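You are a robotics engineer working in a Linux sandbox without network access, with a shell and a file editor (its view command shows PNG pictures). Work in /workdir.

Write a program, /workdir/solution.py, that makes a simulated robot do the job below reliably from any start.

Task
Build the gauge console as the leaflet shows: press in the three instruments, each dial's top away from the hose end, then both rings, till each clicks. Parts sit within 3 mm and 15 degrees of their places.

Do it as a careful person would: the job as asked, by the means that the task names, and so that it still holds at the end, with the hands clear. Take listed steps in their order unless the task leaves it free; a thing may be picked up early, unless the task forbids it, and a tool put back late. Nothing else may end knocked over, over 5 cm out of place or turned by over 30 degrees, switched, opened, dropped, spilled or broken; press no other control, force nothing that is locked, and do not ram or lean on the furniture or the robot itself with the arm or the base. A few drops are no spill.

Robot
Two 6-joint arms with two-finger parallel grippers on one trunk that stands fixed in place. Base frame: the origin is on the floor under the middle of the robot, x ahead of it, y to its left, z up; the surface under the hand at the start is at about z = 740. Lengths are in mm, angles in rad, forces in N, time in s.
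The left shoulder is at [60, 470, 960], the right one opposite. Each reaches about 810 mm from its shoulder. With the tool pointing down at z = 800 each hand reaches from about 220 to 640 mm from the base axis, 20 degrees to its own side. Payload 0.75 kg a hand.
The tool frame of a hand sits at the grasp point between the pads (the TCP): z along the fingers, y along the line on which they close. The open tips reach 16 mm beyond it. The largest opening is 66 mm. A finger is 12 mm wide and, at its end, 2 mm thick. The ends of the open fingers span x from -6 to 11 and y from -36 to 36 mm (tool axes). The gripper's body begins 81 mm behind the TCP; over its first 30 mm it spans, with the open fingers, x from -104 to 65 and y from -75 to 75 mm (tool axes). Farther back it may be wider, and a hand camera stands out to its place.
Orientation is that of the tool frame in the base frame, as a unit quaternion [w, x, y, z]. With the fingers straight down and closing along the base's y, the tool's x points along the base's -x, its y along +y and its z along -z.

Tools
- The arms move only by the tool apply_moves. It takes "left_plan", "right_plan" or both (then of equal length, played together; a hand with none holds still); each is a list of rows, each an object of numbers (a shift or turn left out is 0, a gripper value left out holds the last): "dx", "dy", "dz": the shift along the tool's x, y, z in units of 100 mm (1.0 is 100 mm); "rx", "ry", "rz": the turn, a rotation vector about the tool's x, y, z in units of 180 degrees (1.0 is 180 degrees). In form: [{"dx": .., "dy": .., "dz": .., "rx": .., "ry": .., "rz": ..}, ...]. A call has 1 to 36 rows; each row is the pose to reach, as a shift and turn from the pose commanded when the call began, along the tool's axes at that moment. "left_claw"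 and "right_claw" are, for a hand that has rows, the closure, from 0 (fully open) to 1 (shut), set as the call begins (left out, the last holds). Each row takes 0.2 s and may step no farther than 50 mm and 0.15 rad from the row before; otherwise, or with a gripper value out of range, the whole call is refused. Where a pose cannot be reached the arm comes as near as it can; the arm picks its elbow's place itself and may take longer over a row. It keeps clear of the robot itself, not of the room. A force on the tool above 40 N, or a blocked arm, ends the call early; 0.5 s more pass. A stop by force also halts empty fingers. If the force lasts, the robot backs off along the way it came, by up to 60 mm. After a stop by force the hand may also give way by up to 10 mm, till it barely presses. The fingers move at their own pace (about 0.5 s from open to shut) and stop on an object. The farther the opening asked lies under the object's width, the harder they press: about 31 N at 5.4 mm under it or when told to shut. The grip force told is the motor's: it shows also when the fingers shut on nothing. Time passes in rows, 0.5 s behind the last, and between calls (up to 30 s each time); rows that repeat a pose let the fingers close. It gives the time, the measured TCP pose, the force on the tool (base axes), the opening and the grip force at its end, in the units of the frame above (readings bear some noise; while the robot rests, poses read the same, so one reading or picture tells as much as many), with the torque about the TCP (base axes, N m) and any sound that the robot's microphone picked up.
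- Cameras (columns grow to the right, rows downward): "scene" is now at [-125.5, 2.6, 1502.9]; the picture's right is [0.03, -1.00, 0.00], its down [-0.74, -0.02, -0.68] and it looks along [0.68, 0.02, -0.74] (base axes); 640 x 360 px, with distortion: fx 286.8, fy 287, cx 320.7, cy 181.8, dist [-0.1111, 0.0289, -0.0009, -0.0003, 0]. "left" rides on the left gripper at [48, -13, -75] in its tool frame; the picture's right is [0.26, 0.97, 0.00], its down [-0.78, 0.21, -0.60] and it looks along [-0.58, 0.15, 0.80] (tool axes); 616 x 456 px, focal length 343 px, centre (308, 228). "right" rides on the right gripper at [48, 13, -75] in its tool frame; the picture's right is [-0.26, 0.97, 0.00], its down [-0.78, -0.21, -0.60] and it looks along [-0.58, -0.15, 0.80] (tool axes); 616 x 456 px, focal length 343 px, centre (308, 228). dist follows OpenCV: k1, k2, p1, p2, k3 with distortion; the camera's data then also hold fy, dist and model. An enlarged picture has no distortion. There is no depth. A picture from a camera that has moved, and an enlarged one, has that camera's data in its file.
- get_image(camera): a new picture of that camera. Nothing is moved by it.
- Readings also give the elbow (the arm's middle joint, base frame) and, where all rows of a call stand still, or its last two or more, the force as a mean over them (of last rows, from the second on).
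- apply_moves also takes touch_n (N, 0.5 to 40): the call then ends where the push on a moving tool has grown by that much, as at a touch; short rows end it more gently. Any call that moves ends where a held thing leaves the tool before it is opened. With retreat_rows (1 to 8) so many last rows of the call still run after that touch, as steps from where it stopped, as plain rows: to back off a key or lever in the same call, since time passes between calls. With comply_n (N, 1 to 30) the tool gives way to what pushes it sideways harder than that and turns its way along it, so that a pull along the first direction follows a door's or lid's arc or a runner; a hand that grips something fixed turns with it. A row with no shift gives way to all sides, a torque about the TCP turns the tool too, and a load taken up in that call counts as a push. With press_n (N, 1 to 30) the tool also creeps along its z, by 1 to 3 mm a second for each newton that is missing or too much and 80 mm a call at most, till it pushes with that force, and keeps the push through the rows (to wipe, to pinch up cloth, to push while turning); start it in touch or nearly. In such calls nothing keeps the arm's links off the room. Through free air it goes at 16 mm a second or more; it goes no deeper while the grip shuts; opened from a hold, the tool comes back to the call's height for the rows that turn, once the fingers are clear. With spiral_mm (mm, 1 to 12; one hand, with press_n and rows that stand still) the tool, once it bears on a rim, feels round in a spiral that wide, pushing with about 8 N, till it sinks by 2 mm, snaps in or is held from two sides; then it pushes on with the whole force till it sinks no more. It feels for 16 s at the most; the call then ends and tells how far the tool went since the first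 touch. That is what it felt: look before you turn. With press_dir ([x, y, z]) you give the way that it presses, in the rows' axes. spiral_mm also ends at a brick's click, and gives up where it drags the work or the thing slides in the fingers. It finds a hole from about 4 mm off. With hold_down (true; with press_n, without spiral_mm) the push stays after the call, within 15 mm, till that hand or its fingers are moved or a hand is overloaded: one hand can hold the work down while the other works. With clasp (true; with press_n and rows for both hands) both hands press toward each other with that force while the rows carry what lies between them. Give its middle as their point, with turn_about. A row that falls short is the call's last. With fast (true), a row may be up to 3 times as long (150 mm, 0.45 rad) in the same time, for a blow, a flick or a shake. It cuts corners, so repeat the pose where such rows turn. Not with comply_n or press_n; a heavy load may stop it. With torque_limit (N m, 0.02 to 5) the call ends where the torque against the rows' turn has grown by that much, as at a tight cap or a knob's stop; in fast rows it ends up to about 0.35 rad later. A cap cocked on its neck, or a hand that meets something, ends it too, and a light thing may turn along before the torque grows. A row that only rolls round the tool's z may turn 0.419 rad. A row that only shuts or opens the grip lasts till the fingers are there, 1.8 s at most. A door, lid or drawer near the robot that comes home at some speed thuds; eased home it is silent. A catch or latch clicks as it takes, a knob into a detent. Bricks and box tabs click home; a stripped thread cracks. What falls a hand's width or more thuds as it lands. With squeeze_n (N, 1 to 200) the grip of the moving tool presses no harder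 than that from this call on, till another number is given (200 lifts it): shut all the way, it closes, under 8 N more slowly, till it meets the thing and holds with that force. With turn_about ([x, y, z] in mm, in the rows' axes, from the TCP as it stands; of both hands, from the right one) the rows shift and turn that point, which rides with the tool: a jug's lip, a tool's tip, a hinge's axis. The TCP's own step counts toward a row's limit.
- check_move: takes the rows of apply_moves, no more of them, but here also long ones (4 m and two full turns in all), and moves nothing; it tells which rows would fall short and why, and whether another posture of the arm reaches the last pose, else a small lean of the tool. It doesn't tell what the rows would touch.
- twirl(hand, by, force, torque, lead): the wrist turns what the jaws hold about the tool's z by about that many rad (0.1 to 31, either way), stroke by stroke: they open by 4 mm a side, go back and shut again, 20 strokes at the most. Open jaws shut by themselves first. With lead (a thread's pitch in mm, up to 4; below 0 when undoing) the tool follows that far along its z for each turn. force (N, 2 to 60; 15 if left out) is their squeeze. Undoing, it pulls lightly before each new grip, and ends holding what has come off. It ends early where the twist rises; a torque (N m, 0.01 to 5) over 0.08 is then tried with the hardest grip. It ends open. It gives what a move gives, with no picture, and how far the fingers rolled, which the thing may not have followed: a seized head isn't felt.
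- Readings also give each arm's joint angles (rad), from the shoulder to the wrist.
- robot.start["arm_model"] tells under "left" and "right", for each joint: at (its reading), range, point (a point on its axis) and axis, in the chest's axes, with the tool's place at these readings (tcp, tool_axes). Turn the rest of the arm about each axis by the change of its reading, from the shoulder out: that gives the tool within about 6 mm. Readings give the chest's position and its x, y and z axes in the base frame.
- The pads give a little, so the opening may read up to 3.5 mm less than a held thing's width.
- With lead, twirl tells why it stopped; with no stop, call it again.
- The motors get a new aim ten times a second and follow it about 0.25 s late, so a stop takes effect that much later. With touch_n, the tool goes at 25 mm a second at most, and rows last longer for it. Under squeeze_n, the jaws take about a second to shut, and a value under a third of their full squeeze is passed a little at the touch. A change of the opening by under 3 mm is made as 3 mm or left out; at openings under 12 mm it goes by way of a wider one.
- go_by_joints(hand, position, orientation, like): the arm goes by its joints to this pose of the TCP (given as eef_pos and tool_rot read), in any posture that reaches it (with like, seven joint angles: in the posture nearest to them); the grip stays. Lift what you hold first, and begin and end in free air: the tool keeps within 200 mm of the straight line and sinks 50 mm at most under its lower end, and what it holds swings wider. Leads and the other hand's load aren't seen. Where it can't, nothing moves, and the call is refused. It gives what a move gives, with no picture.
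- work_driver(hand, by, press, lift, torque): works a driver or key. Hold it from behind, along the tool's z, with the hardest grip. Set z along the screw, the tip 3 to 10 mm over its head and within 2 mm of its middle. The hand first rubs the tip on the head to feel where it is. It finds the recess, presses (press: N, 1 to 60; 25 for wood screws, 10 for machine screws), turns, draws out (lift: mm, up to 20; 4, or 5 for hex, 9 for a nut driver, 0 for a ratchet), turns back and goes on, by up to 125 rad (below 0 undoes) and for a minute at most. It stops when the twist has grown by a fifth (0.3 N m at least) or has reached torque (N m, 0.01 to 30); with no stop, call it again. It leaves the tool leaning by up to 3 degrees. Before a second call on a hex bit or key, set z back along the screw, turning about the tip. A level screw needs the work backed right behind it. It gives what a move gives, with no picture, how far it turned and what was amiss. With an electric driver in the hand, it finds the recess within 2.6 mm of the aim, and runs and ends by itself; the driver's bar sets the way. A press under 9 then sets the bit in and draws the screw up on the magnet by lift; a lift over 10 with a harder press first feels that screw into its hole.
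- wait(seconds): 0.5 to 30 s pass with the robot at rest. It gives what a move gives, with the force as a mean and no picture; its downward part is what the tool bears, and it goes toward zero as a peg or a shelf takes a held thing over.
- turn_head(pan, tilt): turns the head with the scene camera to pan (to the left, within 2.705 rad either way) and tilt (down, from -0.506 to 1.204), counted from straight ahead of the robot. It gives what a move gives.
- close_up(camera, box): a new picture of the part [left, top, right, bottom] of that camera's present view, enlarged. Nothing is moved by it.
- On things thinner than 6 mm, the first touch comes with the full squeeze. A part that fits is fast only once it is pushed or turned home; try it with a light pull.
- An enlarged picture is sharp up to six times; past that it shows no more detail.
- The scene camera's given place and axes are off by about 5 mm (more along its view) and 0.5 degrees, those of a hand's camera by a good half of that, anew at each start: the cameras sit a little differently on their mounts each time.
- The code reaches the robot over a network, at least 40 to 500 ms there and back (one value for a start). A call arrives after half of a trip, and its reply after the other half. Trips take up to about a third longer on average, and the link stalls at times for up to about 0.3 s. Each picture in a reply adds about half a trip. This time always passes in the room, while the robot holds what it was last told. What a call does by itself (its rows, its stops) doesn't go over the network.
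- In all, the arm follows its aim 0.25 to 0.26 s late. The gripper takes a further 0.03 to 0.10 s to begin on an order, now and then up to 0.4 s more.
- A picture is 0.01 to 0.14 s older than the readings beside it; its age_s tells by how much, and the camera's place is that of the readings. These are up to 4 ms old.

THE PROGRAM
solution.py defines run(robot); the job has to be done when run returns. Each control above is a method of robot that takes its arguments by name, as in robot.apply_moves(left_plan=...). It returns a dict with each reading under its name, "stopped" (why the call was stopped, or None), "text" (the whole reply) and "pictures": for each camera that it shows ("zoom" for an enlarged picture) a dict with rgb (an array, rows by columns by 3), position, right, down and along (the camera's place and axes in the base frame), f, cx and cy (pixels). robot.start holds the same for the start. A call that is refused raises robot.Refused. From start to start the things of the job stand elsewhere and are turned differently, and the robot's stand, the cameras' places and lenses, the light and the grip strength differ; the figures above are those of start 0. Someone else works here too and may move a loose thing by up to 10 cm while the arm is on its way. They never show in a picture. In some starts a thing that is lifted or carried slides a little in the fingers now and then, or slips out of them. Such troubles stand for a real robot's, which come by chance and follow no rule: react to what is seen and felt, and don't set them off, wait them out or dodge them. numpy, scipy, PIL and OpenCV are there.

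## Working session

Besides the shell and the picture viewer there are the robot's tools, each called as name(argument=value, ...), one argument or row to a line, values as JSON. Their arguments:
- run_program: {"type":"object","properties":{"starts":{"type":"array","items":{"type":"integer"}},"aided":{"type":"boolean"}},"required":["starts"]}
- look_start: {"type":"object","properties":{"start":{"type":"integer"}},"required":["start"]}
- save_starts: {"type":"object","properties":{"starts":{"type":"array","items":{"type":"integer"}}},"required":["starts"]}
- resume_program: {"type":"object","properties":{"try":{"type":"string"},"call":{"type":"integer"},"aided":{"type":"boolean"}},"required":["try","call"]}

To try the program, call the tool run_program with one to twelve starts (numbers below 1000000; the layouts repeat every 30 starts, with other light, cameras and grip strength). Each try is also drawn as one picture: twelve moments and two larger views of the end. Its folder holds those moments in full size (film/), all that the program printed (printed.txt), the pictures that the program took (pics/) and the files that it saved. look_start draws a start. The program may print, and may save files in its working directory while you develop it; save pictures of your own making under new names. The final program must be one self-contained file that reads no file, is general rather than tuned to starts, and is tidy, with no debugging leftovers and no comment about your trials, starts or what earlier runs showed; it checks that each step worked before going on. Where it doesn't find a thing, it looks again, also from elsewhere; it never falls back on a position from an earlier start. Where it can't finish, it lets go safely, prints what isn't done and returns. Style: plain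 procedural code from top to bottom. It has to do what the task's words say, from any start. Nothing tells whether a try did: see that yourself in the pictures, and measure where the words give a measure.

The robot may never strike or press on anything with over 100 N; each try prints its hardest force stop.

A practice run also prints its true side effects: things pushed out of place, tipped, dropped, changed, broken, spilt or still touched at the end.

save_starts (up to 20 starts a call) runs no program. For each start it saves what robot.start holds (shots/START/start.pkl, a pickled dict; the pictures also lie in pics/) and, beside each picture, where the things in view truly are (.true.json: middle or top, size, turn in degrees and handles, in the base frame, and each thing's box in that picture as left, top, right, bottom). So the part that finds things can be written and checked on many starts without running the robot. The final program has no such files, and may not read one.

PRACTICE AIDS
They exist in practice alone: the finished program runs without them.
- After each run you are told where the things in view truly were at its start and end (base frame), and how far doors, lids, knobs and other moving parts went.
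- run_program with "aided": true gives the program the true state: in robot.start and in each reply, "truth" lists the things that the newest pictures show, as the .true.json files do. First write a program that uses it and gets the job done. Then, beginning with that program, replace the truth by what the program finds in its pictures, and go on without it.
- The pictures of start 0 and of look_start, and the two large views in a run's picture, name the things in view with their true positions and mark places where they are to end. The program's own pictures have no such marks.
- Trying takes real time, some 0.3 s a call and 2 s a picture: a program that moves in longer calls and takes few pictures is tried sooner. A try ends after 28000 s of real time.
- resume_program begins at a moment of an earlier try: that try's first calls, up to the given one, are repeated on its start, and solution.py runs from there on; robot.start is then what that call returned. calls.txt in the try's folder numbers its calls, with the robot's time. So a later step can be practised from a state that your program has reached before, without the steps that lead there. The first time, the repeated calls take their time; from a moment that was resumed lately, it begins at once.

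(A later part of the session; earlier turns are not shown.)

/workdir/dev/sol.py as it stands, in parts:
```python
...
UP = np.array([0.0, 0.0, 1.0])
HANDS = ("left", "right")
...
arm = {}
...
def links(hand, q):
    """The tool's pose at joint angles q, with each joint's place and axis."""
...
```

```bash
cd /workdir/dev; cat vis.py
```

```text
import cv2
import numpy as np
from scipy.optimize import least_squares
from scipy.spatial.transform import Rotation as Rot

UP = np.array([0.0, 0.0, 1.0])
HANDS = ("left", "right")
JOINTS = [0, 1, 3, 4, 5, 6]
BOARD_Z = 751.0
CUP_X, CUP_R = (0.0, 58.0, 110.0), (26.0, 23.0, 20.0)
CUP_WALL, CUP_FLOOR, BOOT_H = 5.2, 6.3, 17.1
PARTS = {
    "pressure gauge": dict(r=26.0, h=29.0, neck=23.0, dial=19.7, cup=0, ticks=np.arange(-2, 3) * 67.5),
    "depth gauge": dict(r=23.0, h=24.0, neck=23.0, dial=19.7, cup=1, ticks=np.arange(-3, 4) * 45.0),
    "compass": dict(r=20.0, h=29.0, neck=17.0, dial=13.8, cup=2, ticks=[]),
    "guard ring": dict(r=28.1, h=11.0, bore=23.4, cup=0, hue=(1.0, 0.5, -1.5)),
    "compass bezel": dict(r=22.3, h=11.0, bore=17.4, cup=2, hue=(1.0, -0.5, -0.5)),
}
SHOULDER_H = 21.0
CELL = 1.5
GRIP = np.array([3.0, 0.0, 11.5])
PLAY = np.array([0.0023, 0.0155, 0.0083, 0.004, 0.0042, 0.004])
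STILL = np.array([0.0004, 0.0007, 0.001, 0.004, 0.002, 0.004])
STIFFNESS = np.array([140.0, 265.0, 240.0, 60.0, 110.0, 10.0])
LEANS = np.radians(np.arange(10.0, 53.0, 2.0))[:, None]
HEADINGS = np.radians(np.arange(-180.0, 180.0, 6.0))

robot = None
now = {}
arm = {}
world = {}
loose = {}
fitted = []
sounds = []


# ---------------------------------------------------------------- geometry

def frame(R=np.eye(3), t=(0, 0, 0)):
    T = np.eye(4)
    T[:3, :3], T[:3, 3] = R, t
    return T


def turn(v):
    return cv2.Rodrigues(np.asarray(v, float))[0]


def upright(p, yaw=0.0):
    return frame(turn(UP * yaw), p)


def carry(T, P):
    return np.asarray(P, float) @ T[:3, :3].T + T[:3, 3]


def inv(T):
    return frame(T[:3, :3].T, -T[:3, :3].T @ T[:3, 3])


def nudge(T, x):
    return frame(turn(x[3:]) @ T[:3, :3], T[:3, 3] + x[:3])


def shifted(T, d):
    return frame(T[:3, :3], T[:3, 3] + d)


def gap(A, B):
    """The shift and the turn that take pose B to pose A."""
    return np.r_[A[:3, 3] - B[:3, 3], Rot.from_matrix(A[:3, :3] @ B[:3, :3].T).as_rotvec()]


def squared(M):
    U, _, V = np.linalg.svd(M)
    return U @ V


def size(v):
    return np.linalg.norm(v, axis=-1)


def unit(v):
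    return v / (size(v)[..., None] + 1e-12)


def wrap(a):
    return (a + np.pi) % (2 * np.pi) - np.pi


def yaw_of(T):
    return np.arctan2(T[1, 0] - T[0, 1], T[0, 0] + T[1, 1])


def tilt_of(T):
    return np.arccos(np.clip(T[2, 2], -1, 1))


def levelled(T):
    return upright(T[:3, 3], yaw_of(T))


def line(A, B, step):
    """Poses on the straight way from A to B, about step mm apart."""
    d = gap(B, A)
    n = int(max(1, np.ceil(size(d[:3]) / step), np.ceil(size(d[3:]) / 0.25)))
    return [nudge(A, d * k / n) for k in range(1, n + 1)]


def leaning(heading, lean):
    """Tool axes with the fingers leaning by lean from straight down toward heading, closing level."""
    angles = np.stack(np.broadcast_arrays(heading, np.pi - lean), -1)
    return Rot.from_euler("ZY", angles.reshape(-1, 2)).as_matrix().reshape(angles.shape[:-1] + (3, 3))


# ---------------------------------------------------------------- pictures

def camera_of(pic):
    return frame(squared(np.array([pic["right"], pic["down"], pic["along"]]).T), pic["position"])


def view_of(pic, pose):
    """A picture together with the best known pose of its camera."""
    rgb = np.asarray(pic["rgb"], np.float32)
    return dict(rgb=rgb, soft=cv2.GaussianBlur(np.sqrt(rgb * 255), (0, 0), 0.8), pose=pose,
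                f=pic["f"], centre=np.array([pic["cx"], pic["cy"]]) - 0.5)


def project(view, P):
    Q = carry(inv(view["pose"]), P)
    return Q[..., :2] / np.maximum(Q[..., 2:], 1.0) * view["f"] + view["centre"]


def sample(image, uv):
    flat = uv.reshape(-1, uv.shape[-2], 2).astype(np.float32)
    out = cv2.remap(image, flat[..., 0], flat[..., 1], cv2.INTER_LINEAR, borderMode=cv2.BORDER_REPLICATE)
    return out.reshape(uv.shape[:-1] + image.shape[2:])


def inside(view, uv, rim=3):
    return ((uv > rim) & (uv < np.array(view["rgb"].shape[1::-1]) - 1 - rim)).all(-1)


def rays(n=72):
    a = (np.arange(n) + 0.5) * 2 * np.pi / n
    return np.c_[np.cos(a), np.sin(a), 0 * a]


def outline(name, eye, marks=True):
    """Edges of a thing seen from eye (its own frame): rows of point, tangent, outward way, colour step."""
    rows, u = [], rays()
    t = np.cross(UP, u)
    light = np.ones(3)

    def add(P, along, out, step, keep=slice(None)):
        rows.append(np.hstack([np.broadcast_to(a, P.shape) for a in (P, along, out, step)])[keep])

    def rim(r, z, out, up, step, x=0.0, round_=0.7, keep=True, crease=False):
        P = u * (r - out * round_) + [x, 0, z - up * round_]
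        sight = unit(eye - P)
        wall, face = (sight * u).sum(1) * out, sight[:, 2] * up
        n = unit(np.cross(sight, t))
        n *= np.sign((n * (u * out + UP * up)).sum(1))[:, None]
        if crease:
            add(P + round_ * unit(u * out + UP * up), t, UP * up - u * out, step, (wall > 0.3) & (face > 0.1) & keep)
        else:
            add(P + round_ * n, t, n, step, (wall * face < 0) & (abs(wall) > 0.05) & keep)

    def wall(r, z0, z1, step, x=0.0):
        d = eye[:2] - [x, 0]
        if size(d) > 1.3 * r:
            for side in (-1, 1):
                a = np.arctan2(d[1], d[0]) + side * np.arccos(r / size(d))
                out = np.array([np.cos(a), np.sin(a), 0])
                if name != "boot" or abs(out[0]) < 0.4 or (out[0] > 0 and x == CUP_X[2]):
                    add(out * r + [x, 0, 0] + np.outer(np.arange(z0, z1, 2.0), UP), UP, out, step)

    def seen_through(r, z, top, mouth, x=0.0):
        P = u * r + [0, 0, z]
        return size((P + (eye - [x, 0, 0] - P) * (top - z) / (eye[2] - z))[:, :2]) < mouth - 1

    if name == "fingers":
        run_ = np.arange(1.0, 20.0)[:, None]
        for side in (-1, 1):
            add([7.8, side * 35.1, 17.5] + run_ * [0.21, side * 0.42, -1], [0.21, side * 0.42, -1], [0, side, 0.3], -light)
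            add([-1.7, side * 33, 17.5] + run_ * [-0.21, 0, -1], [-0.21, 0, -1], [-1, 0, 0], -light)
            add([-1.0, side * 33, 17.5] + run_[::2] * [0.4, 0, 0], [1, 0, 0], UP, -light)
        return np.vstack(rows)
    if name == "boot":
        for k, (x, r) in enumerate(zip(CUP_X, CUP_R)):
            free = ((u[:, 0] < 0.45) | (k == 2)) & (u[:, 0] > (-0.9 if k == 0 else -0.45))
            rim(r + CUP_WALL, BOOT_H, 1, 1, -light, x, 0.0, free)
            rim(r + CUP_WALL, 0, 1, -1, -light, x, 1.5, free)
            wall(r + CUP_WALL, 3, 16, -light, x)
            if k not in [PARTS[done]["cup"] for done in fitted]:
                rim(r + 0.33, BOOT_H, -1, 1, -light, x, 0.1, crease=True)
                add(u * (r + 0.33) + [x, 0, CUP_FLOOR], t, u, light, seen_through(r, CUP_FLOOR, BOOT_H, r - 1, x))
        return np.vstack(rows)
    part = PARTS[name]
    r, h = part["r"], part["h"]
    if "bore" in part:
        hue, bore = np.array(part["hue"]), part["bore"]
        rim(r, h, 1, 1, hue)
        rim(r, 0, 1, -1, hue)
        wall(r, 1.5, h - 1, hue)
        rim(bore, h, -1, 1, hue, round_=1.5, keep=seen_through(bore, h, 0, bore))
        rim(bore, 0, -1, -1, hue, round_=1.5, keep=seen_through(bore, 0, h, bore))
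        rim(bore, h - 1, -1, 1, -light, round_=0.0, crease=True)
        return np.vstack(rows)
    dial, neck = part["dial"], part["neck"]
    if eye[2] > h + 0.12 * size(eye[:2]):
        far = ((eye - u * dial) * u).sum(1) < 0
        add(u * dial + np.outer(h - 0.5 * far, UP), t, u, light)
        if marks and len(part["ticks"]):
            add(u[::6] * 2.0 + UP * (h - 0.5), t[::6], u[::6], -light)
            for a in np.radians(part["ticks"]):
                out, side = np.array([np.cos(a), np.sin(a), 0]), np.array([-np.sin(a), np.cos(a), 0])
                for s in (-1, 1):
                    add(np.outer([16.3, 18.0], out) + s * 0.5 * side + UP * (h - 0.5), out, s * side, -light)
    rim(neck, h, 1, 1, 0 * light, round_=1.2)
    rim(r, 0, 1, -1, 0 * light, round_=1.2)
    wall(r, 2, SHOULDER_H - 1, 0 * light)
    if neck < r:
        wall(neck, h - 5, h - 1, 0 * light)
        rim(r, SHOULDER_H, 1, 1, 0 * light, round_=1.0,
            keep=~seen_through(r, SHOULDER_H, h, neck + 2) & ~seen_through(r, SHOULDER_H, h - 4, neck + 2))
    return np.vstack(rows)


def edges_in(view, name, T, marks=True):
    """The model's edges at pose T: its rows, where they fall in the picture, and their normals there."""
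    E = outline(name, carry(inv(T), view["pose"][:3, 3]), marks)
    uv, ahead, out = (project(view, carry(T, E[:, :3] + 0.1 * d)) for d in (0, E[:, 3:6], E[:, 6:9]))
    n = unit((ahead - uv)[:, ::-1] * [1, -1])
    n *= np.sign((n * (out - uv)).sum(1))[:, None]
    return E, uv, n


def find_edges(view, uv, n, step, reach):
    """How far along its normal the picture's edge lies from each model edge, and how strong it is."""
    s = np.arange(-reach - 1, reach + 1.01, 0.5)
    t = n[:, ::-1] * [-1, 1]
    line = sum(sample(view["soft"], uv[:, None] + s[:, None] * n[:, None] + k * t[:, None]) for k in (-1.5, 0, 1.5)) / 3
    drop, s = line[:, :-2] - line[:, 2:], s[1:-1]
    m = size(drop) * ((drop * step[:, None]).sum(2) >= 0)
    k = np.argmax((m * np.exp(-0.5 * (s / reach) ** 2))[:, 1:-1], 1) + 1
    a, b, c = (m[np.arange(len(k)), k + j] for j in (-1, 0, 1))
    peak = (b >= a) & (b >= c) & inside(view, uv)
    return s[k] + 0.25 * np.clip((a - c) / np.minimum(a - 2 * b + c, -1e-6), -2, 2), b * peak


def search(view, name, T, reach, scales=(1.0,), rolls=(0.0,)):
    """Slide the model over the picture by up to reach mm; the pose where its edges fit best."""
    C = view["pose"]
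    px = view["f"] / size(T[:3, 3] - C[:3, 3])
    blur = max(1.0, min(0.7 * px, reach * px / 30))
    image = cv2.GaussianBlur(view["soft"], (0, 0), blur)
    gx, gy = (cv2.Sobel(image, -1, a, 1 - a) * blur / 8 for a in (1, 0))
    steps = np.arange(-reach * px, reach * px + 1, 1.4 * blur)
    shifts = np.stack(np.meshgrid(steps, steps), -1).reshape(-1, 2)
    best = (-1.0, T, np.zeros(2))
    for scale in scales:
        for roll in rolls:
            sight = T[:3, 3] - C[:3, 3]
            guess = frame(turn(unit(sight) * roll) @ T[:3, :3], C[:3, 3] + sight * scale)
            E, uv, n = edges_in(view, name, guess, marks=False)
            E, uv, n = (a[::max(1, len(E) // 70)] for a in (E, uv, n))
            if len(E) < 8:
                continue
            at = uv + shifts[:, None]
            x, y = sample(gx, at), sample(gy, at)
            across, along = size(x * n[:, :1] + y * n[:, 1:]), size(x * n[:, 1:] - y * n[:, :1])
            right_way = ((x * n[:, :1] + y * n[:, 1:]) * E[:, 9:]).sum(2) <= 0
            score = (np.sqrt(np.clip(across - along, 0, 12)) * right_way * inside(view, at)).mean(1)
            if score.max() > best[0]:
                best = (score.max(), guess, shifts[score.argmax()])
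    _, guess, shift = best
    Q = carry(inv(C), guess[:3, 3])
    swing = np.cross(unit(Q), unit(Q + np.r_[shift * Q[2] / view["f"], 0]))
    return C @ frame(turn(swing)) @ inv(C) @ guess


def refine(view, name, T, prior, spread, reaches=(1.8, 1.2, 0.8, 0.5, 0.4, 0.4)):
    """Fit the pose to the picture's edges, held to prior by spread; the pose and the share of edges that agree."""
    share, pull = 0.0, np.diag(1 / np.square(spread))
    for reach_mm in reaches:
        E, uv, n = edges_in(view, name, T)
        E, uv, n = (a[inside(view, uv)] for a in (E, uv, n))
        if len(E) < 20:
            return T, 0.0
        reach = max(2.0, reach_mm * view["f"] / size(T[:3, 3] - view["pose"][:3, 3]))
        d, strength = find_edges(view, uv, n, E[:, 9:], reach)
        tiny = np.diag([0.01] * 3 + [0.0005] * 3)
        A = np.array([((project(view, carry(nudge(T, x), E[:, :3])) - uv) * n).sum(1) / x.sum() for x in tiny]).T / reach
        b, w, x = d / reach, np.clip((strength - 1.5) / 6, 0, 1), np.zeros(6)
        for width in (0.8, 0.5, 0.3, 0.25, 0.25):
            k = w / (1 + ((b - A @ x) / width) ** 2) ** 2 / 0.4 ** 2
            x = np.linalg.solve(A.T * k @ A + pull, A.T * k @ b + pull @ gap(prior, T))
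        T = nudge(T, x)
        share = np.mean((abs(b - A @ x) < 0.5) * (w > 0.2))
    return T, share


def dial_top(view, name, T, within):
    """The pose turned by up to within so that its x points at the orange mark on the rim, and how plain the mark is."""
    part, u = PARTS[name], rays(180)
    P = u[None] * (part["dial"] + np.array([0.6, 1.1, 1.6]))[:, None, None] + UP * part["h"]
    rgb = sample(view["rgb"], project(view, carry(T, P)))
    orange = ((rgb[..., 0] - rgb[..., 2]) / (rgb.max(2) + 20)).mean(0)
    orange = cv2.GaussianBlur(np.tile(orange, 3)[None], (0, 0), 1.5)[0, 180:360] - np.median(orange)
    orange *= u[:, 0] >= np.cos(within)
    mark = u[orange.argmax()]
    middle = (u * (np.maximum(orange - 0.6 * orange.max(), 0) * (u @ mark > 0.9))[:, None]).sum(0)
    return T @ upright((0, 0, 0), np.arctan2(middle[1], middle[0])), orange.max()


def fit_part(view, name, guess, reach, spread, within=np.pi):
    """The part's pose in the picture, sought within reach mm and within rad of guess; None if it is not there."""
    T = search(view, name, guess, reach)
    T, share = refine(view, name, T, guess, np.r_[spread[:5], 0.001], reaches=(2.5, 1.8, 1.2, 0.8))
    plain = 1.0
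    if "dial" in PARTS[name]:
        T, plain = dial_top(view, name, T, within)
        guess = guess @ upright((0, 0, 0), yaw_of(inv(guess) @ T))
        T = T if plain > 0.1 else T @ upright((0, 0, 0), -yaw_of(inv(guess) @ T))
    T, share = refine(view, name, T, guess, np.r_[spread[:5], 0.03], reaches=(1.2, 0.8, 0.5, 0.4))
    dbg_draw(view, name, T, "%s %.2f %.2f" % (name[:8], share, plain))
    return T if share > 0.3 and (plain > 0.1 or within < 1) else None


def from_above(view, middle, z):
    """The picture redrawn as a map of the level z around middle, and the place of each of its cells."""
    x, y = np.meshgrid(np.arange(-230, 230, CELL), np.arange(-420, 420, CELL), indexing="ij")
    P = np.stack([x + middle[0], y + middle[1], np.full(x.shape, z)], -1)
    return sample(view["rgb"], project(view, P)), P


def band(image, inner, outer):
    """The mean of a map over a ring round each cell."""
    r = size(np.stack(np.meshgrid(*[np.arange(-25, 26) * CELL] * 2), -1))
    weight = np.clip(np.minimum(r - inner, outer - r) / CELL + 0.5, 0, 1).astype(np.float32)
    return cv2.filter2D(image, -1, weight / weight.sum())


def spot_boot(view, middle):
    """The rough pose of the boot on the map, hose end first, and how well its shape matches."""
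    rgb, P = from_above(view, middle, BOARD_Z + 9)
    dark = np.clip(1.5 - 3 * rgb.max(2) / np.median(rgb.max(2)), 0, 1).astype(np.float32)
    cells = np.stack(np.meshgrid(*[np.arange(-74, 75) * CELL] * 2, [0], indexing="ij"), -1)[:, :, 0]
    dark, best = cv2.copyMakeBorder(dark, *[74] * 4, cv2.BORDER_CONSTANT, value=0), (0.0, None)
    for yaw in np.radians(np.arange(0, 360, 5)):
        Q = carry(upright((35, 0, 0), -yaw), cells)
        shape = (abs(Q[..., 1]) < 7) & (abs(Q[..., 0] + 40) < 25)
        for x, r in zip(CUP_X, CUP_R):
            shape |= size(Q - [x, 0, 0]) < r + CUP_WALL + 2
        near = cv2.dilate(shape.astype(np.uint8), np.ones((13, 13))) > shape
        score = cv2.matchTemplate(dark, (shape / shape.sum() - near / near.sum()).astype(np.float32), cv2.TM_CCORR)
        if score.max() > best[0]:
            best = (score.max(), upright(P.reshape(-1, 3)[score.argmax()] - 9 * UP, yaw) @ upright((-35, 0, 0)))
    return best[::-1]


def spot_board(view, boot):
    """The board that the boot lies on: its corners and its colour."""
    rgb, P = from_above(view, boot[:3, 3], BOARD_Z)
    rgb = cv2.GaussianBlur(rgb, (0, 0), 1.5)
    away = size(carry(inv(boot @ upright((55, 0, 0))), P) * [0.55, 1, 0])
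    colour = np.median(rgb[(away > 50) & (away < 60)], 0)
    tint = np.log((rgb[..., 1] + 5) / (rgb[..., 0] + 5)) - np.log((colour[1] + 5) / (colour[0] + 5))
    same = cv2.morphologyEx((abs(tint) < 0.09).astype(np.uint8), cv2.MORPH_OPEN, np.ones((7, 7)))
    same[away < 45] = 1
    labels = cv2.connectedComponents(same)[1]
    cells = P[labels == labels.flat[away.argmin()]]
    return cv2.boxPoints(cv2.minAreaRect(cells[:, :2].astype(np.float32))), colour


def on_board(P):
    """How far inside the board's edge each place lies."""
    corners = world["board"]
    inward = unit(np.roll(corners, -1, 0) - corners)[:, ::-1] * [-1, 1]
    return ((P[..., None, :2] - corners) * inward).sum(-1).min(-1)


def spot_part(view, name):
    """The rough place of a part on the map, and how well its colours and shape match."""
    part = PARTS[name]
    rgb, P = from_above(view, world["boot"][:3, 3], BOARD_Z + part["h"])
    red, green, blue = np.log((rgb + 15) / (world["colour"] + 15)).astype(np.float32).transpose(2, 0, 1)
    yellow = np.clip((green - blue) / 0.6, 0, 1)
    if "bore" in part:
        paint = yellow if name == "guard ring" else np.clip((red - green - 0.4) / 0.7, 0, 1)
        score = band(paint, part["bore"], part["r"]) - band(paint, -2, 9) - band(paint, part["r"] + 9, part["r"] + 14)
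    else:
        white = np.clip(np.minimum(red / 0.25, (red - blue) / 0.15), 0, 1) * (blue > -0.15)
        navy = np.clip((blue - green) / 0.25, 0, 1)
        face = np.minimum(band(white, -2, 12), band(white, part["dial"] - 5, part["dial"] - 1.5))
        rim = band(navy, 20.5, 23)
        score = np.minimum(face, 2 * rim) if name == "depth gauge" else face - 2 * rim
        score -= band(white, part["neck"] - 0.5, part["neck"] + 3) + band(white, 30, 35)
    score[on_board(P) < -50] = 0
    return P.reshape(-1, 3)[score.argmax()] - UP * part["h"], score.max()
```

```bash
cd /workdir/dev; grep anchor ../runs/014_start*/dbg.txt; cat > m6.py <<'EOF'
import pickle, numpy as np, sol
from sol import *
np.set_printoptions(precision=1, suppress=True, linewidth=220)
for s in (1,2,3):
    d = pickle.load(open(f"../runs/014_start{s}/log.pkl","rb"))
    sol.arm.update(d["arm"])
    for h in HANDS:
        print("start", s, h)
        for (hh, tag, a0, a1, q0, q1, F, M) in d["world"]["rec"]:
            if hh != h or s != 1: continue
            print("%-5s"%tag, "q", q1.round(2).tolist(), "cmd", 1e3*(a1-a0), "went", 1e3*(q1-q0), "lag", 1e3*(a1-q1))
        break
    break
EOF
python3 m6.py
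```

```text
../runs/014_start1/dbg.txt:   1.6 right anchor [-1.4  -0.07 -7.1  -0.71  1.72  0.2 ] [ -1.29 -24.56   5.33  -0.36 -12.79   1.98]
../runs/014_start1/dbg.txt:   3.2 left anchor [-0.3   0.03 -7.4   0.63  1.39  0.04] [ -0.06 -24.58   3.48   1.43  -5.5   -1.23]
../runs/014_start2/dbg.txt:   1.7 right anchor [-1.4   0.7  -7.   -0.63  1.39 -0.02] [ -3.75 -21.93   1.1    1.55  -6.26  -4.33]
../runs/014_start2/dbg.txt:   3.4 left anchor [-0.9  -0.8  -7.7   0.56  1.64  0.02] [ -2.84 -27.28   3.99  -2.1   -7.62  -2.15]
../runs/014_start3/dbg.txt:   1.7 right anchor [-1.1   0.88 -7.7  -0.61  1.4  -0.39] [ -5.06 -24.3    2.15   1.7   -3.91 -12.31]
../runs/014_start3/dbg.txt:   3.4 left anchor [-0.4  -0.42 -7.5   0.73  1.37  0.27] [ -3.41 -25.4    3.36   2.66  -5.7   -8.58]
start 1 left
big   q [0.65, 0.96, 0.61, -0.01, 1.39, 0.04] cmd [  246.   1026.4 -1455.6    -8.9   319.7    42.6] went [  247.6  1000.9 -1419.7    -7.4   304.2    43.4] lag [ -1.7   0.9 -32.4  -0.   10.1  -2. ]
big   q [0.6, 0.57, 1.52, -0.13, 0.82, 0.39] cmd [ -49.4 -424.8  947.8 -116.9 -585.   357.3] went [ -50.4 -390.2  917.  -116.7 -571.6  350.1] lag [ -0.7 -33.8  -1.5  -0.2  -3.3   5.2]
zero  q [0.6, 0.57, 1.52, -0.13, 0.82, 0.39] cmd [0. 0. 0. 0. 0. 0.] went [-0.1 -0.3  0.5 -0.2 -0.2  1.1] lag [ -0.6 -33.5  -2.   -0.   -3.1   4.2]
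big   q [0.72, 0.65, 1.21, -0.06, 0.97, 0.16] cmd [ 116.6  100.2 -319.3   72.   155.3 -242.9] went [ 117.4   78.9 -309.3   65.7  151.3 -232.9] lag [ -1.4 -12.2 -12.1   6.3   0.9  -5.8]
big   q [0.49, 0.75, 1.23, 0.35, 0.72, -0.68] cmd [-222.   103.7   32.8  409.4 -250.  -844.8] went [-227.3  102.7   18.9  407.6 -245.2 -844.9] lag [  3.9 -11.1   1.8   8.2  -3.9  -5.8]
zero  q [0.49, 0.75, 1.23, 0.35, 0.72, -0.68] cmd [0. 0. 0. 0. 0. 0.] went [ 0.   0.2  1.4  0.2 -1.1 -1.2] lag [  3.9 -11.3   0.3   8.   -2.9  -4.5]
big   q [0.65, 0.6, 1.61, -1.11, 0.44, 1.45] cmd [  164.9  -172.6   370.2 -1477.2  -272.8  2153.2] went [  165.1  -150.4   372.9 -1457.2  -280.1  2135.8] lag [  3.8 -33.4  -2.4 -12.    4.4  12.8]
big   q [0.47, 0.57, 1.72, 1.36, 0.52, -1.8] cmd [ -191.1   -30.1   122.   2493.2    74.6 -3277.9] went [ -186.3   -29.1   116.9  2471.1    75.  -3256.1] lag [ -1.1 -34.4   2.7  10.1   4.1  -9. ]
zero  q [0.47, 0.57, 1.72, 1.37, 0.52, -1.81] cmd [0. 0. 0. 0. 0. 0.] went [ 0.2 -0.4  1.2  4.8 -0.9 -3.1] lag [ -1.3 -34.    1.5   5.3   4.9  -5.9]
big   q [0.64, 0.74, 1.19, -0.27, 0.86, 0.64] cmd [  181.4   194.   -550.2 -1646.5   341.2  2458.2] went [  176.3   167.9  -535.  -1638.7   343.7  2446.7] lag [  3.9  -8.  -13.8  -2.5   2.3   5.5]
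big   q [0.56, 0.74, 1.2, 0.56, 0.61, -0.83] cmd [  -94.4    -9.2    26.    841.3  -260.  -1480.4] went [  -87.5    -1.5    13.8   831.   -251.3 -1469.4] lag [ -3.  -15.7  -1.6   7.8  -6.4  -5.4]
zero  q [0.56, 0.74, 1.2, 0.56, 0.61, -0.83] cmd [0. 0. 0. 0. 0. 0.] went [-0.  -0.1  0.6  0.4 -0.4 -0.5] lag [ -3.  -15.6  -2.1   7.5  -6.   -5. ]
big   q [0.62, 0.71, 1.38, -0.77, 0.51, 1.09] cmd [   63.7   -47.7   181.1 -1345.2   -94.3  1927.3] went [   61.3   -27.    180.4 -1333.4   -94.8  1919.2] lag [ -0.6 -36.3  -1.4  -4.4  -5.5   3.2]
big   q [0.67, 0.71, 1.13, 0.13, 1.13, -0.56] cmd [   59.3    23.6  -271.9   911.6   617.3 -1660.8] went [   56.2     3.3  -257.4   901.9   610.4 -1652.2] lag [  2.5 -16.1 -15.9   5.3   1.4  -5.4]
zero  q [0.67, 0.71, 1.12, 0.13, 1.13, -0.56] cmd [0. 0. 0. 0. 0. 0.] went [ 0.1  0.5 -3.3 -0.1  1.8  0.4] lag [  2.4 -16.6 -12.6   5.5  -0.4  -5.8]
big   q [0.79, 0.9, 0.93, -0.21, 0.92, 0.47] cmd [ 116.2  192.8 -194.1 -344.6 -211.7 1046.2] went [ 117.8  183.3 -190.4 -333.3 -207.7 1033.4] lag [  0.7  -7.1 -16.2  -5.8  -4.4   7. ]
big   q [0.88, 0.78, 1.38, -1.06, 0.52, 1.43] cmd [  90.8 -150.4  472.5 -862.5 -404.1  968. ] went [  89.9 -118.6  450.1 -850.4 -400.2  958.4] lag [  1.7 -38.9   6.2 -17.9  -8.3  16.5]
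zero  q [0.88, 0.78, 1.38, -1.06, 0.52, 1.43] cmd [0. 0. 0. 0. 0. 0.] went [ 0.1 -0.8  0.2  0.1 -0.4 -0.1] lag [  1.6 -38.1   6.  -18.1  -7.9  16.7]
big   q [0.96, 0.69, 1.53, -1.11, 0.53, 1.54] cmd [ 73.2 -89.8 134.9 -36.5  29.5  95.4] went [ 74.4 -92.2 141.8 -52.6  14.1 111.6] lag [  0.4 -35.8  -0.9  -2.    7.4   0.4]
big   q [0.72, 0.9, 0.88, -0.16, 1.05, 0.43] cmd [ -231.    241.7  -662.    958.2   508.  -1113.2] went [ -232.    215.4  -648.8   951.2   512.5 -1106.3] lag [  1.3  -9.5 -14.1   5.    2.9  -6.5]
zero  q [0.72, 0.9, 0.88, -0.16, 1.05, 0.43] cmd [0. 0. 0. 0. 0. 0.] went [-0.   0.5  0.   0.   1.  -0. ] lag [  1.3 -10.  -14.1   5.    1.9  -6.5]
big   q [0.82, 0.5, 1.7, -0.69, 0.45, 1.01] cmd [  96.8 -420.6  834.1 -547.6 -598.4  594.4] went [  97.5 -398.1  819.1 -531.3 -591.4  576.9] lag [  0.6 -32.5   0.8 -11.2  -5.1  11. ]
big   q [0.83, 0.89, 1.03, 0.54, 0.59, -0.79] cmd [   12.    411.6  -684.2  1248.3   142.  -1807.8] went [    8.8   383.7  -660.9  1233.7   134.7 -1801.9] lag [  3.8  -4.6 -22.5   3.4   2.3   5. ]
zero  q [0.83, 0.89, 1.03, 0.54, 0.59, -0.79] cmd [0. 0. 0. 0. 0. 0.] went [ 0.3  1.3 -4.4 -1.4  3.2  3.5] lag [  3.5  -5.9 -18.1   4.8  -0.9   1.5]
big   q [0.88, 0.81, 1.22, -0.87, 0.67, 1.3] cmd [   51.3  -104.7   205.2 -1421.7    83.6  2078.3] went [   50.3   -74.8   193.8 -1417.7    75.6  2082.8] lag [  4.6 -35.9  -6.7   0.8   7.   -3. ]
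big   q [0.58, 0.76, 1.22, 0.1, 0.67, -0.2] cmd [ -300.    -52.6   -16.1   983.8    -6.1 -1490.5] went [ -298.7   -52.     -4.1   976.7     1.5 -1490.3] lag [  3.2 -36.5 -18.7   7.9  -0.5  -3.3]
zero  q [0.58, 0.76, 1.22, 0.1, 0.67, -0.19] cmd [0. 0. 0. 0. 0. 0.] went [ 0.1 -1.1  0.2 -0.3 -1.2  0.3] lag [  3.1 -35.5 -18.9   8.2   0.6  -3.6]
big   q [0.82, 0.9, 0.85, -0.32, 1.01, 0.7] cmd [ 235.1  164.4 -367.9 -435.7  345.6  910.7] went [ 239.4  136.2 -367.2 -420.3  338.3  898.8] lag [ -1.2  -7.3 -19.6  -7.2   7.8   8.3]
big   q [0.67, 0.77, 1.26, 0.44, 0.48, -0.62] cmd [ -146.3  -159.7   432.4   776.4  -547.8 -1341.1] went [ -147.3  -126.8   410.    755.4  -530.7 -1319.1] lag [ -0.1 -40.2   2.8  13.7  -9.3 -13.6]
zero  q [0.67, 0.77, 1.26, 0.44, 0.47, -0.62] cmd [0. 0. 0. 0. 0. 0.] went [ 0.1 -1.7  1.6  4.3 -1.5 -3.1] lag [ -0.2 -38.5   1.2   9.5  -7.8 -10.5]
big   q [0.8, 0.87, 1.07, 0.33, 0.64, -0.54] cmd [ 123.3  127.1 -211.1 -118.6  173.4   89.6] went [ 125.9   99.2 -194.2 -109.   160.6   74.2] lag [ -2.8 -10.6 -15.7  -0.1   5.    4.9]
big   q [0.86, 0.95, 0.95, -0.82, 0.7, 1.15] cmd [   60.2    87.8  -135.  -1148.1    64.2  1688.2] went [   54.4    78.9  -123.  -1152.     61.4  1698.6] lag [  3.   -1.7 -27.7   3.8   7.8  -5.5]
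zero  q [0.86, 0.95, 0.95, -0.82, 0.7, 1.15] cmd [0. 0. 0. 0. 0. 0.] went [ 0.1  0.2 -0.3  0.1  1.2 -0.1] lag [  2.9  -1.8 -27.4   3.6   6.7  -5.3]
small q [0.7, 0.97, 0.87, -0.0, 0.61, 0.0] cmd [ -159.3    13.7   -65.    811.3   -95.4 -1143.1] went [ -157.6    20.7   -75.2   818.4   -86.9 -1153.3] lag [  1.2  -8.9 -17.2  -3.4  -1.9   4.9]
zero  q [0.7, 0.97, 0.87, -0.0, 0.61, 0.0] cmd [0. 0. 0. 0. 0. 0.] went [ 0.   0.4 -1.7  1.  -0.7  0. ] lag [  1.2  -9.2 -15.5  -4.4  -1.2   4.9]
small q [0.7, 0.97, 0.88, -0.0, 0.6, 0.0] cmd [  0.4  -7.8  23.   -0.6 -15.2   0.9] went [  0.   -0.6  10.6  -0.2 -13.2   1.1] lag [  1.7 -16.4  -3.1  -4.8  -3.2   4.7]
small q [0.69, 0.97, 0.88, 0.01, 0.62, -0.01] cmd [ -9.2 -24.4  -4.3  10.5  28.6 -15.5] went [ -5.   -0.2   0.3   7.2  25.3 -13.7] lag [ -2.5 -40.5  -7.6  -1.5   0.2   2.8]
small q [0.69, 0.97, 0.88, 0.0, 0.61, -0.01] cmd [  5.6  22.2 -11.4  -6.3 -10.9   9.4] went [-1.2 -0.  -3.1 -2.9 -8.2  4.1] lag [  4.3 -18.3 -15.9  -5.   -2.5   8.1]
zero  q [0.69, 0.97, 0.88, 0.0, 0.61, -0.01] cmd [0. 0. 0. 0. 0. 0.] went [ 0.1  0.2 -0.7 -0.2 -0.1  0.2] lag [  4.1 -18.5 -15.3  -4.8  -2.5   7.8]
small q [0.7, 0.97, 0.86, 0.0, 0.63, -0.0] cmd [  4.1   6.3 -25.   -4.6  18.7   6.8] went [  3.6   1.6 -22.6  -1.4  14.1   3.8] lag [  4.7 -13.8 -17.6  -8.    2.1  10.8]
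small q [0.69, 0.97, 0.89, 0.0, 0.57, -0.0] cmd [ -2.5  15.3  41.8   2.5 -57.1  -3.8] went [ -0.2   6.2  32.2  -0.  -54.1   0.5] lag [ 2.5 -4.7 -8.  -5.4 -0.9  6.5]
small q [0.69, 0.98, 0.87, 0.0, 0.63, -0.01] cmd [ -4.3 -28.4 -29.1   5.1  57.5  -7.4] went [ -1.4   1.2 -18.    1.6  52.9  -5.2] lag [ -0.4 -34.4 -19.   -2.    3.7   4.2]
zero  q [0.69, 0.98, 0.87, 0.01, 0.63, -0.01] cmd [0. 0. 0. 0. 0. 0.] went [-0.2 -0.5  0.7  1.2 -1.4 -1. ] lag [ -0.2 -33.8 -19.8  -3.2   5.1   5.2]
small q [0.69, 0.98, 0.85, 0.0, 0.62, -0.01] cmd [  3.1  30.6 -19.5  -3.4 -11.1   5.1] went [ -0.1   5.4 -24.1  -1.8  -2.4   3.3] lag [  3.   -8.7 -15.1  -4.9  -3.6   7. ]
small q [0.69, 0.98, 0.84, 0.0, 0.64, -0.0] cmd [ -3.7 -12.  -10.7   4.1  22.8  -6.1] went [ 0.3  0.8 -6.3 -1.6 14.8  1. ] lag [ -1.1 -21.5 -19.6   0.9   4.3  -0.1]
small q [0.69, 0.98, 0.84, 0.0, 0.63, -0.0] cmd [  4.    9.1   9.   -4.4 -18.2   6.6] went [ -0.1  -0.3   0.7   0.8 -12.1  -0.3] lag [  3.  -12.  -11.3  -4.4  -1.7   6.7]
zero  q [0.69, 0.98, 0.84, 0.0, 0.63, -0.0] cmd [0. 0. 0. 0. 0. 0.] went [-0.   0.1 -0.5  0.  -0.1 -0. ] lag [  3.  -12.1 -10.8  -4.4  -1.6   6.7]
small q [0.7, 0.98, 0.85, -0.0, 0.62, 0.01] cmd [  6.8 -11.6  21.1  -7.7  -9.5  11.4] went [ 8.4  0.3  5.2 -7.3 -3.7 12.5] lag [  1.4 -24.    5.1  -4.8  -7.4   5.7]
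small q [0.69, 0.97, 0.87, 0.0, 0.63, -0.01] cmd [ -9.3 -32.6  21.   10.6  11.6 -15.7] went [ -7.3 -11.7  21.9   6.9   6.6 -13.1] lag [ -0.6 -44.8   4.2  -1.2  -2.5   3.1]
small q [0.69, 0.97, 0.85, 0.01, 0.66, -0.01] cmd [  1.5   8.1 -41.2  -1.7  33.1   2.5] went [ -0.4   0.4 -18.8   3.8  26.9  -2.7] lag [  1.3 -37.1 -18.3  -6.7   3.7   8.3]
zero  q [0.69, 0.97, 0.84, 0.01, 0.66, -0.01] cmd [0. 0. 0. 0. 0. 0.] went [ 0.1  0.4 -4.6 -0.1  3.6  0.2] lag [  1.2 -37.5 -13.7  -6.6   0.1   8.1]
small q [0.7, 0.97, 0.86, 0.0, 0.63, 0.0] cmd [  4.7   5.3  22.7  -5.3 -28.    7.8] went [  3.6  -1.8  11.6  -6.  -24.5   9.9] lag [  2.3 -30.4  -2.6  -5.8  -3.5   6. ]
small q [0.7, 0.97, 0.87, -0.0, 0.62, 0.0] cmd [  1.7  -4.8  15.9  -2.  -11.1   2.9] went [ -0.2  -1.5  18.   -1.4 -11.6   1. ] lag [  4.2 -33.7  -4.6  -6.4  -2.9   8. ]
small q [0.7, 0.97, 0.84, -0.0, 0.64, 0.01] cmd [  0.6  29.7 -60.3  -0.3  30.6   0.6] went [  2.2   1.5 -36.4  -0.6  18.2   2.4] lag [  2.6  -5.5 -28.6  -6.1   9.6   6.1]
zero  q [0.7, 0.97, 0.83, -0.0, 0.64, 0.01] cmd [0. 0. 0. 0. 0. 0.] went [ 0.   0.7 -1.8 -0.   0.6  0. ] lag [  2.6  -6.3 -26.8  -6.1   9.    6.1]
small q [0.7, 0.97, 0.84, -0.0, 0.64, 0.0] cmd [ -0.8 -19.5  31.5   0.8 -11.9  -1.2] went [-0.1 -0.6  8.1  0.1 -0.1 -1.1] lag [  1.8 -25.3  -3.4  -5.4  -2.8   6. ]
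small q [0.69, 0.96, 0.85, 0.01, 0.65, -0.01] cmd [-14.6 -24.7  10.9  16.   13.8 -23.8] went [-11.5  -9.4  11.8  10.3   7.5 -18.8] lag [ -1.3 -40.6  -4.3   0.4   3.4   1. ]
small q [0.7, 0.96, 0.86, 0.0, 0.63, -0.0] cmd [ 13.1  28.1  -8.  -14.3 -20.1  21.3] went [  7.3  -0.4   5.2  -4.2 -16.8  10.6] lag [  4.5 -12.1 -17.5  -9.7   0.1  11.6]
zero  q [0.7, 0.96, 0.86, 0.0, 0.63, -0.0] cmd [0. 0. 0. 0. 0. 0.] went [0. 0. 0. 0. 0. 0.] lag [  4.5 -12.1 -17.5  -9.7   0.1  11.6]
small q [0.7, 0.96, 0.85, 0.0, 0.64, -0.0] cmd [ -5.7   4.6 -18.5   6.4  13.8  -9.4] went [  0.3   0.6 -11.1  -1.5   6.7   0.7] lag [ -1.6  -8.  -24.9  -1.9   7.3   1.4]
small q [0.7, 0.96, 0.87, 0.0, 0.64, -0.0] cmd [  1.2 -32.   39.5  -1.3  -7.5   1.9] went [ 0.3 -2.  22.9 -1.5 -1.1  1.3] lag [ -0.8 -38.1  -8.3  -1.7   0.9   2. ]
small q [0.7, 0.97, 0.85, 0.0, 0.63, -0.0] cmd [ -0.2  38.3 -28.5   0.2  -9.8  -0.4] went [ -0.3  10.8 -23.5   1.   -4.9  -0.6] lag [ -0.7 -10.6 -13.3  -2.4  -4.    2.3]
zero  q [0.7, 0.97, 0.85, 0.0, 0.63, -0.0] cmd [0. 0. 0. 0. 0. 0.] went [-0.8  0.2 -1.2  1.8 -0.3 -1.4] lag [  0.1 -10.8 -12.2  -4.2  -3.7   3.7]
small q [0.7, 0.97, 0.88, 0.0, 0.6, -0.01] cmd [ -0.7 -17.   51.3   0.9 -34.2  -1.3] went [  0.2  -1.7  32.7  -1.1 -30.5  -1.2] lag [ -0.9 -26.1   6.4  -2.3  -7.4   3.6]
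small q [0.7, 0.97, 0.88, 0.0, 0.6, -0.0] cmd [  0.   11.1 -13.4  -0.    2.3   0.1] went [ 0.1  1.5 -0.8 -0.6  0.2  1.5] lag [ -0.9 -16.5  -6.1  -1.7  -5.2   2.2]
small q [0.7, 0.97, 0.85, 0.0, 0.63, -0.0] cmd [  3.6   7.4 -52.7  -4.   45.3   5.9] went [ -0.3   1.2 -33.5   1.3  31.4  -0.3] lag [  3.  -10.3 -25.4  -6.9   8.7   8.5]
zero  q [0.7, 0.97, 0.84, 0.0, 0.63, -0.0] cmd [0. 0. 0. 0. 0. 0.] went [ 0.   0.2 -0.8 -0.   0.6  0. ] lag [  3.  -10.6 -24.6  -6.9   8.1   8.4]
small q [0.7, 0.97, 0.87, 0.0, 0.61, -0.0] cmd [ -0.4 -17.8  49.5   0.4 -31.7  -0.6] went [  0.1  -2.1  29.1  -0.6 -21.6   1.2] lag [  2.5 -26.3  -4.3  -6.   -2.    6.6]
small q [0.7, 0.97, 0.87, 0.0, 0.61, -0.0] cmd [ -1.7  23.2 -16.7   2.   -6.4  -2.9] went [ 0.4  0.6 -1.1 -2.  -7.4  1. ] lag [  0.4  -3.8 -19.9  -2.   -1.    2.7]
small q [0.7, 0.97, 0.87, 0.0, 0.61, -0.0] cmd [ 0.9 -8.2  0.7 -1.   7.6  1.5] went [-0.1  0.4 -2.   0.6  2.  -1.4] lag [  1.3 -12.4 -17.2  -3.7   4.6   5.7]
zero  q [0.7, 0.97, 0.87, 0.0, 0.61, -0.0] cmd [0. 0. 0. 0. 0. 0.] went [0. 0. 0. 0. 0. 0.] lag [  1.3 -12.4 -17.2  -3.7   4.6   5.7]
small q [0.69, 0.98, 0.87, 0.01, 0.59, -0.01] cmd [ -8.7  21.7   3.   10.3 -24.7 -15.1] went [ -6.5  11.4   1.7   8.3 -22.5 -11.8] lag [ -0.9  -2.1 -15.9  -1.7   2.4   2.4]
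small q [0.69, 0.98, 0.84, 0.01, 0.65, -0.02] cmd [  1.6 -28.7 -39.2  -2.4  67.8   3.4] went [  0.3   2.3 -32.9   1.4  65.4  -1.4] lag [  0.4 -33.1 -22.2  -5.5   4.9   7.1]
small q [0.69, 0.98, 0.84, 0.01, 0.63, -0.02] cmd [ -0.1  16.1  16.9   0.4 -33.   -0.5] went [ -0.5  -0.   -0.6   0.9 -20.1  -1.8] lag [  0.7 -17.   -4.7  -6.   -8.    8.4]
zero  q [0.69, 0.98, 0.84, 0.01, 0.63, -0.02] cmd [0. 0. 0. 0. 0. 0.] went [0. 0. 0. 0. 0. 0.] lag [  0.7 -17.   -4.7  -6.   -8.    8.4]
small q [0.69, 0.98, 0.86, 0.01, 0.62, -0.01] cmd [  3.6 -17.4  18.2  -4.   -0.8   6. ] went [ 2.2 -2.3 16.8 -6.1 -6.2  8.2] lag [  2.1 -32.   -3.2  -4.   -2.6   6.2]
small q [0.69, 0.98, 0.84, 0.01, 0.64, -0.01] cmd [  2.    4.7 -31.5  -2.2  26.8   3.3] went [ -0.    0.8 -12.2   0.9  17.8  -0.3] lag [  4.1 -28.1 -22.6  -7.1   6.5   9.7]
small q [0.69, 1.0, 0.84, 0.0, 0.61, -0.01] cmd [ -3.   39.2   7.3   3.4 -46.5  -5. ] went [  0.7  20.2  -1.   -4.2 -35.5   4.5] lag [  0.4  -9.2 -14.3   0.5  -4.5   0.2]
zero  q [0.69, 1.0, 0.84, 0.0, 0.61, -0.01] cmd [0. 0. 0. 0. 0. 0.] went [-0.3 -0.1  0.3  2.1 -0.8 -2. ] lag [  0.7  -9.1 -14.6  -1.6  -3.7   2.2]
small q [0.69, 0.97, 0.85, 0.01, 0.66, -0.01] cmd [  3.2 -70.5  21.   -3.7  49.6   5.4] went [  1.  -34.1   2.8   0.6  49.9  -0.2] lag [  2.9 -45.5   3.6  -5.9  -4.    7.8]
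small q [0.69, 0.97, 0.88, 0.0, 0.61, -0.01] cmd [ -0.4  26.7  18.5   0.4 -45.2  -0.7] went [  0.3  -2.2  32.3  -3.5 -48.9   2.6] lag [  2.2 -16.6 -10.2  -2.   -0.4   4.5]
big   q [0.4, -0.01, 2.02, 0.0, 1.08, 0.0] cmd [-293.4 -990.4 1157.4   -1.4  479.6    1.1] went [-288.1 -978.  1140.4   -1.7  473.6    5.4] lag [ -3.1 -29.    6.8  -1.7   5.7   0.2]
```

```bash
cd /workdir/dev; cat > m6.py <<'EOF'
import pickle, numpy as np, sol
from sol import *
np.set_printoptions(precision=1, suppress=True, linewidth=220)
ALL = {j: [] for j in range(6)}
for s in (1,2,3):
    d = pickle.load(open(f"../runs/014_start{s}/log.pkl","rb"))
    sol.arm.update(d["arm"])
    for h in HANDS:
        R = [r for r in d["world"]["rec"] if r[0]==h]
        out=[]
        for j in range(6):
            A=[];b=[]
            for i,(hh, tag, a0, a1, q0, q1, F, M) in enumerate(R):
                if tag=="zero": continue
                if i+1<len(R) and R[i+1][1]=="zero": q1=R[i+1][5]
                if (q1-q0)[j]*np.sign((a1-a0)[j]) < (0.03 if tag=="big" else 0.012): continue
                T,places,axes=links(h,q1)
                lv=lambda p: (np.cross(p-places[j],-UP)@axes[j])/1000
                A.append([np.sign((q1-q0)[j]), lv(T[:3,3]), lv(places[4]), lv(places[2]), 1]); b.append(1e3*(a1-q1)[j])
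            A=np.array(A);b=np.array(b); ALL[j]+= [np.r_[a,bb] for a,bb in zip(A,b)]
            cols=[0,1] if j in(1,2,3,4) else [0,4]
            x=np.linalg.lstsq(A[:,cols],b,rcond=None)[0]
            out.append("%s %.1f"%(x,np.std(b-A[:,cols]@x)))
        print(s,h[0]," | ".join(out))
print(arm["left"]["lengths"])
for j in range(6):
    D=np.array(ALL[j]);A,b=D[:,:-1],D[:,-1]
    for cols in ([0],[0,4],[0,1],[0,1,4],[0,2],[0,1,2]):
        x=np.linalg.lstsq(A[:,cols],b,rcond=None)[0]
        print(j,cols,x,"%.2f"%np.std(b-A[:,cols]@x),end=" ; ")
    print()
EOF
python3 m6.py
```

```text
1 l [0.4 0.5] 2.3 | [ 15.2 -35.4] 3.4 | [  8.4 -26.1] 5.1 | [  4.3 -22.4] 5.0 | [3.6 2.5] 3.4 | [3.8 1.2] 5.3
1 r [-0.  -0.1] 1.7 | [ 16.3 -57.5] 3.1 | [5.7 8.9] 5.2 | [   4.1 -225.5] 6.8 | [   2.3 -132.4] 5.1 | [8.  0.5] 9.6
2 l [ 1.4 -0.4] 3.2 | [ 17.2 -36.8] 4.0 | [  6.6 -22.4] 6.3 | [   3.1 -115.5] 7.9 | [ 2.7 -9.1] 4.8 | [4.6 0.9] 8.9
2 r [1.1 0.5] 3.4 | [ 16.3 -57.8] 4.7 | [ 4.3 16.5] 7.3 | [   4.3 -253.4] 9.1 | [   2.4 -104.2] 5.1 | [7.9 4.3] 10.3
3 l [-0.2 -0.2] 2.0 | [ 15.6 -34. ] 2.9 | [  6.5 -28.2] 6.2 | [  3.7 -20.1] 5.1 | [  2.3 -20.6] 4.8 | [ 4.5 -0.8] 5.0
3 r [ 0.7 -1. ] 2.6 | [ 16.6 -64.6] 2.8 | [ 6.1 29.3] 6.0 | [   2.6 -128.1] 4.6 | [   2.  -100.9] 3.8 | [5.8 1.5] 6.5
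[305.9 300.  199.7]
0 [0] [0.6] 2.74 ; 0 [0, 4] [ 0.6 -0.1] 2.74 ; 0 [0, 1] [0.6 0. ] 2.74 ; 0 [0, 1, 4] [ 0.6  0.  -0.1] 2.74 ; 0 [0, 2] [0.6 0. ] 2.74 ; 0 [0, 1, 2] [0.6 0.  0. ] 2.74 ; 
1 [0] [12.6] 9.72 ; 1 [0, 4] [ 14.9 -29.8] 9.44 ; 1 [0, 1] [ 16.8 -48.2] 8.53 ; 1 [0, 1, 4] [ 17.2 -57.7   5.9] 8.50 ; 1 [0, 2] [ 16.8 -57.4] 8.42 ; 1 [0, 1, 2] [ 16.8   0.7 -58.2] 8.42 ; 
2 [0] [6.6] 10.75 ; 2 [0, 4] [ 6.5 -1.1] 10.75 ; 2 [0, 1] [ 6.5 -2.6] 10.75 ; 2 [0, 1, 4] [ 6.6 13.1 -6.1] 10.74 ; 2 [0, 2] [ 6.5 -3.6] 10.76 ; 2 [0, 1, 2] [ 6.5 -6.8  5.8] 10.75 ; 
3 [0] [6.4] 8.90 ; 3 [0, 4] [ 6.3 -1.8] 8.90 ; 3 [0, 1] [   3.4 -119.8] 8.01 ; 3 [0, 1, 4] [   3.5 -114.6   -1.2] 8.01 ; 3 [0, 2] [     6.3 181353.7] 8.20 ; 3 [0, 1, 2] [     3.7   -104.9 154901.9] 7.41 ; 
4 [0] [2.5] 7.48 ; 4 [0, 4] [ 2.8 -6.3] 7.48 ; 4 [0, 1] [  2.6 -63. ] 7.22 ; 4 [0, 1, 4] [  2.7 -52.2  -1.2] 7.21 ; 4 [0, 2] [2.5 0. ] 7.48 ; 4 [0, 1, 2] [  2.6 -63.    0. ] 7.22 ; 
5 [0] [5.8] 8.22 ; 5 [0, 4] [5.7 1.3] 8.22 ; 5 [0, 1] [    5.8 14970.4] 8.21 ; 5 [0, 1, 4] [    5.8 18937.2     1.3] 8.20 ; 5 [0, 2] [     5.3 189008.5] 7.89 ; 5 [0, 1, 2] [     5.1 -42439.1 234182.7] 7.85 ; 
```

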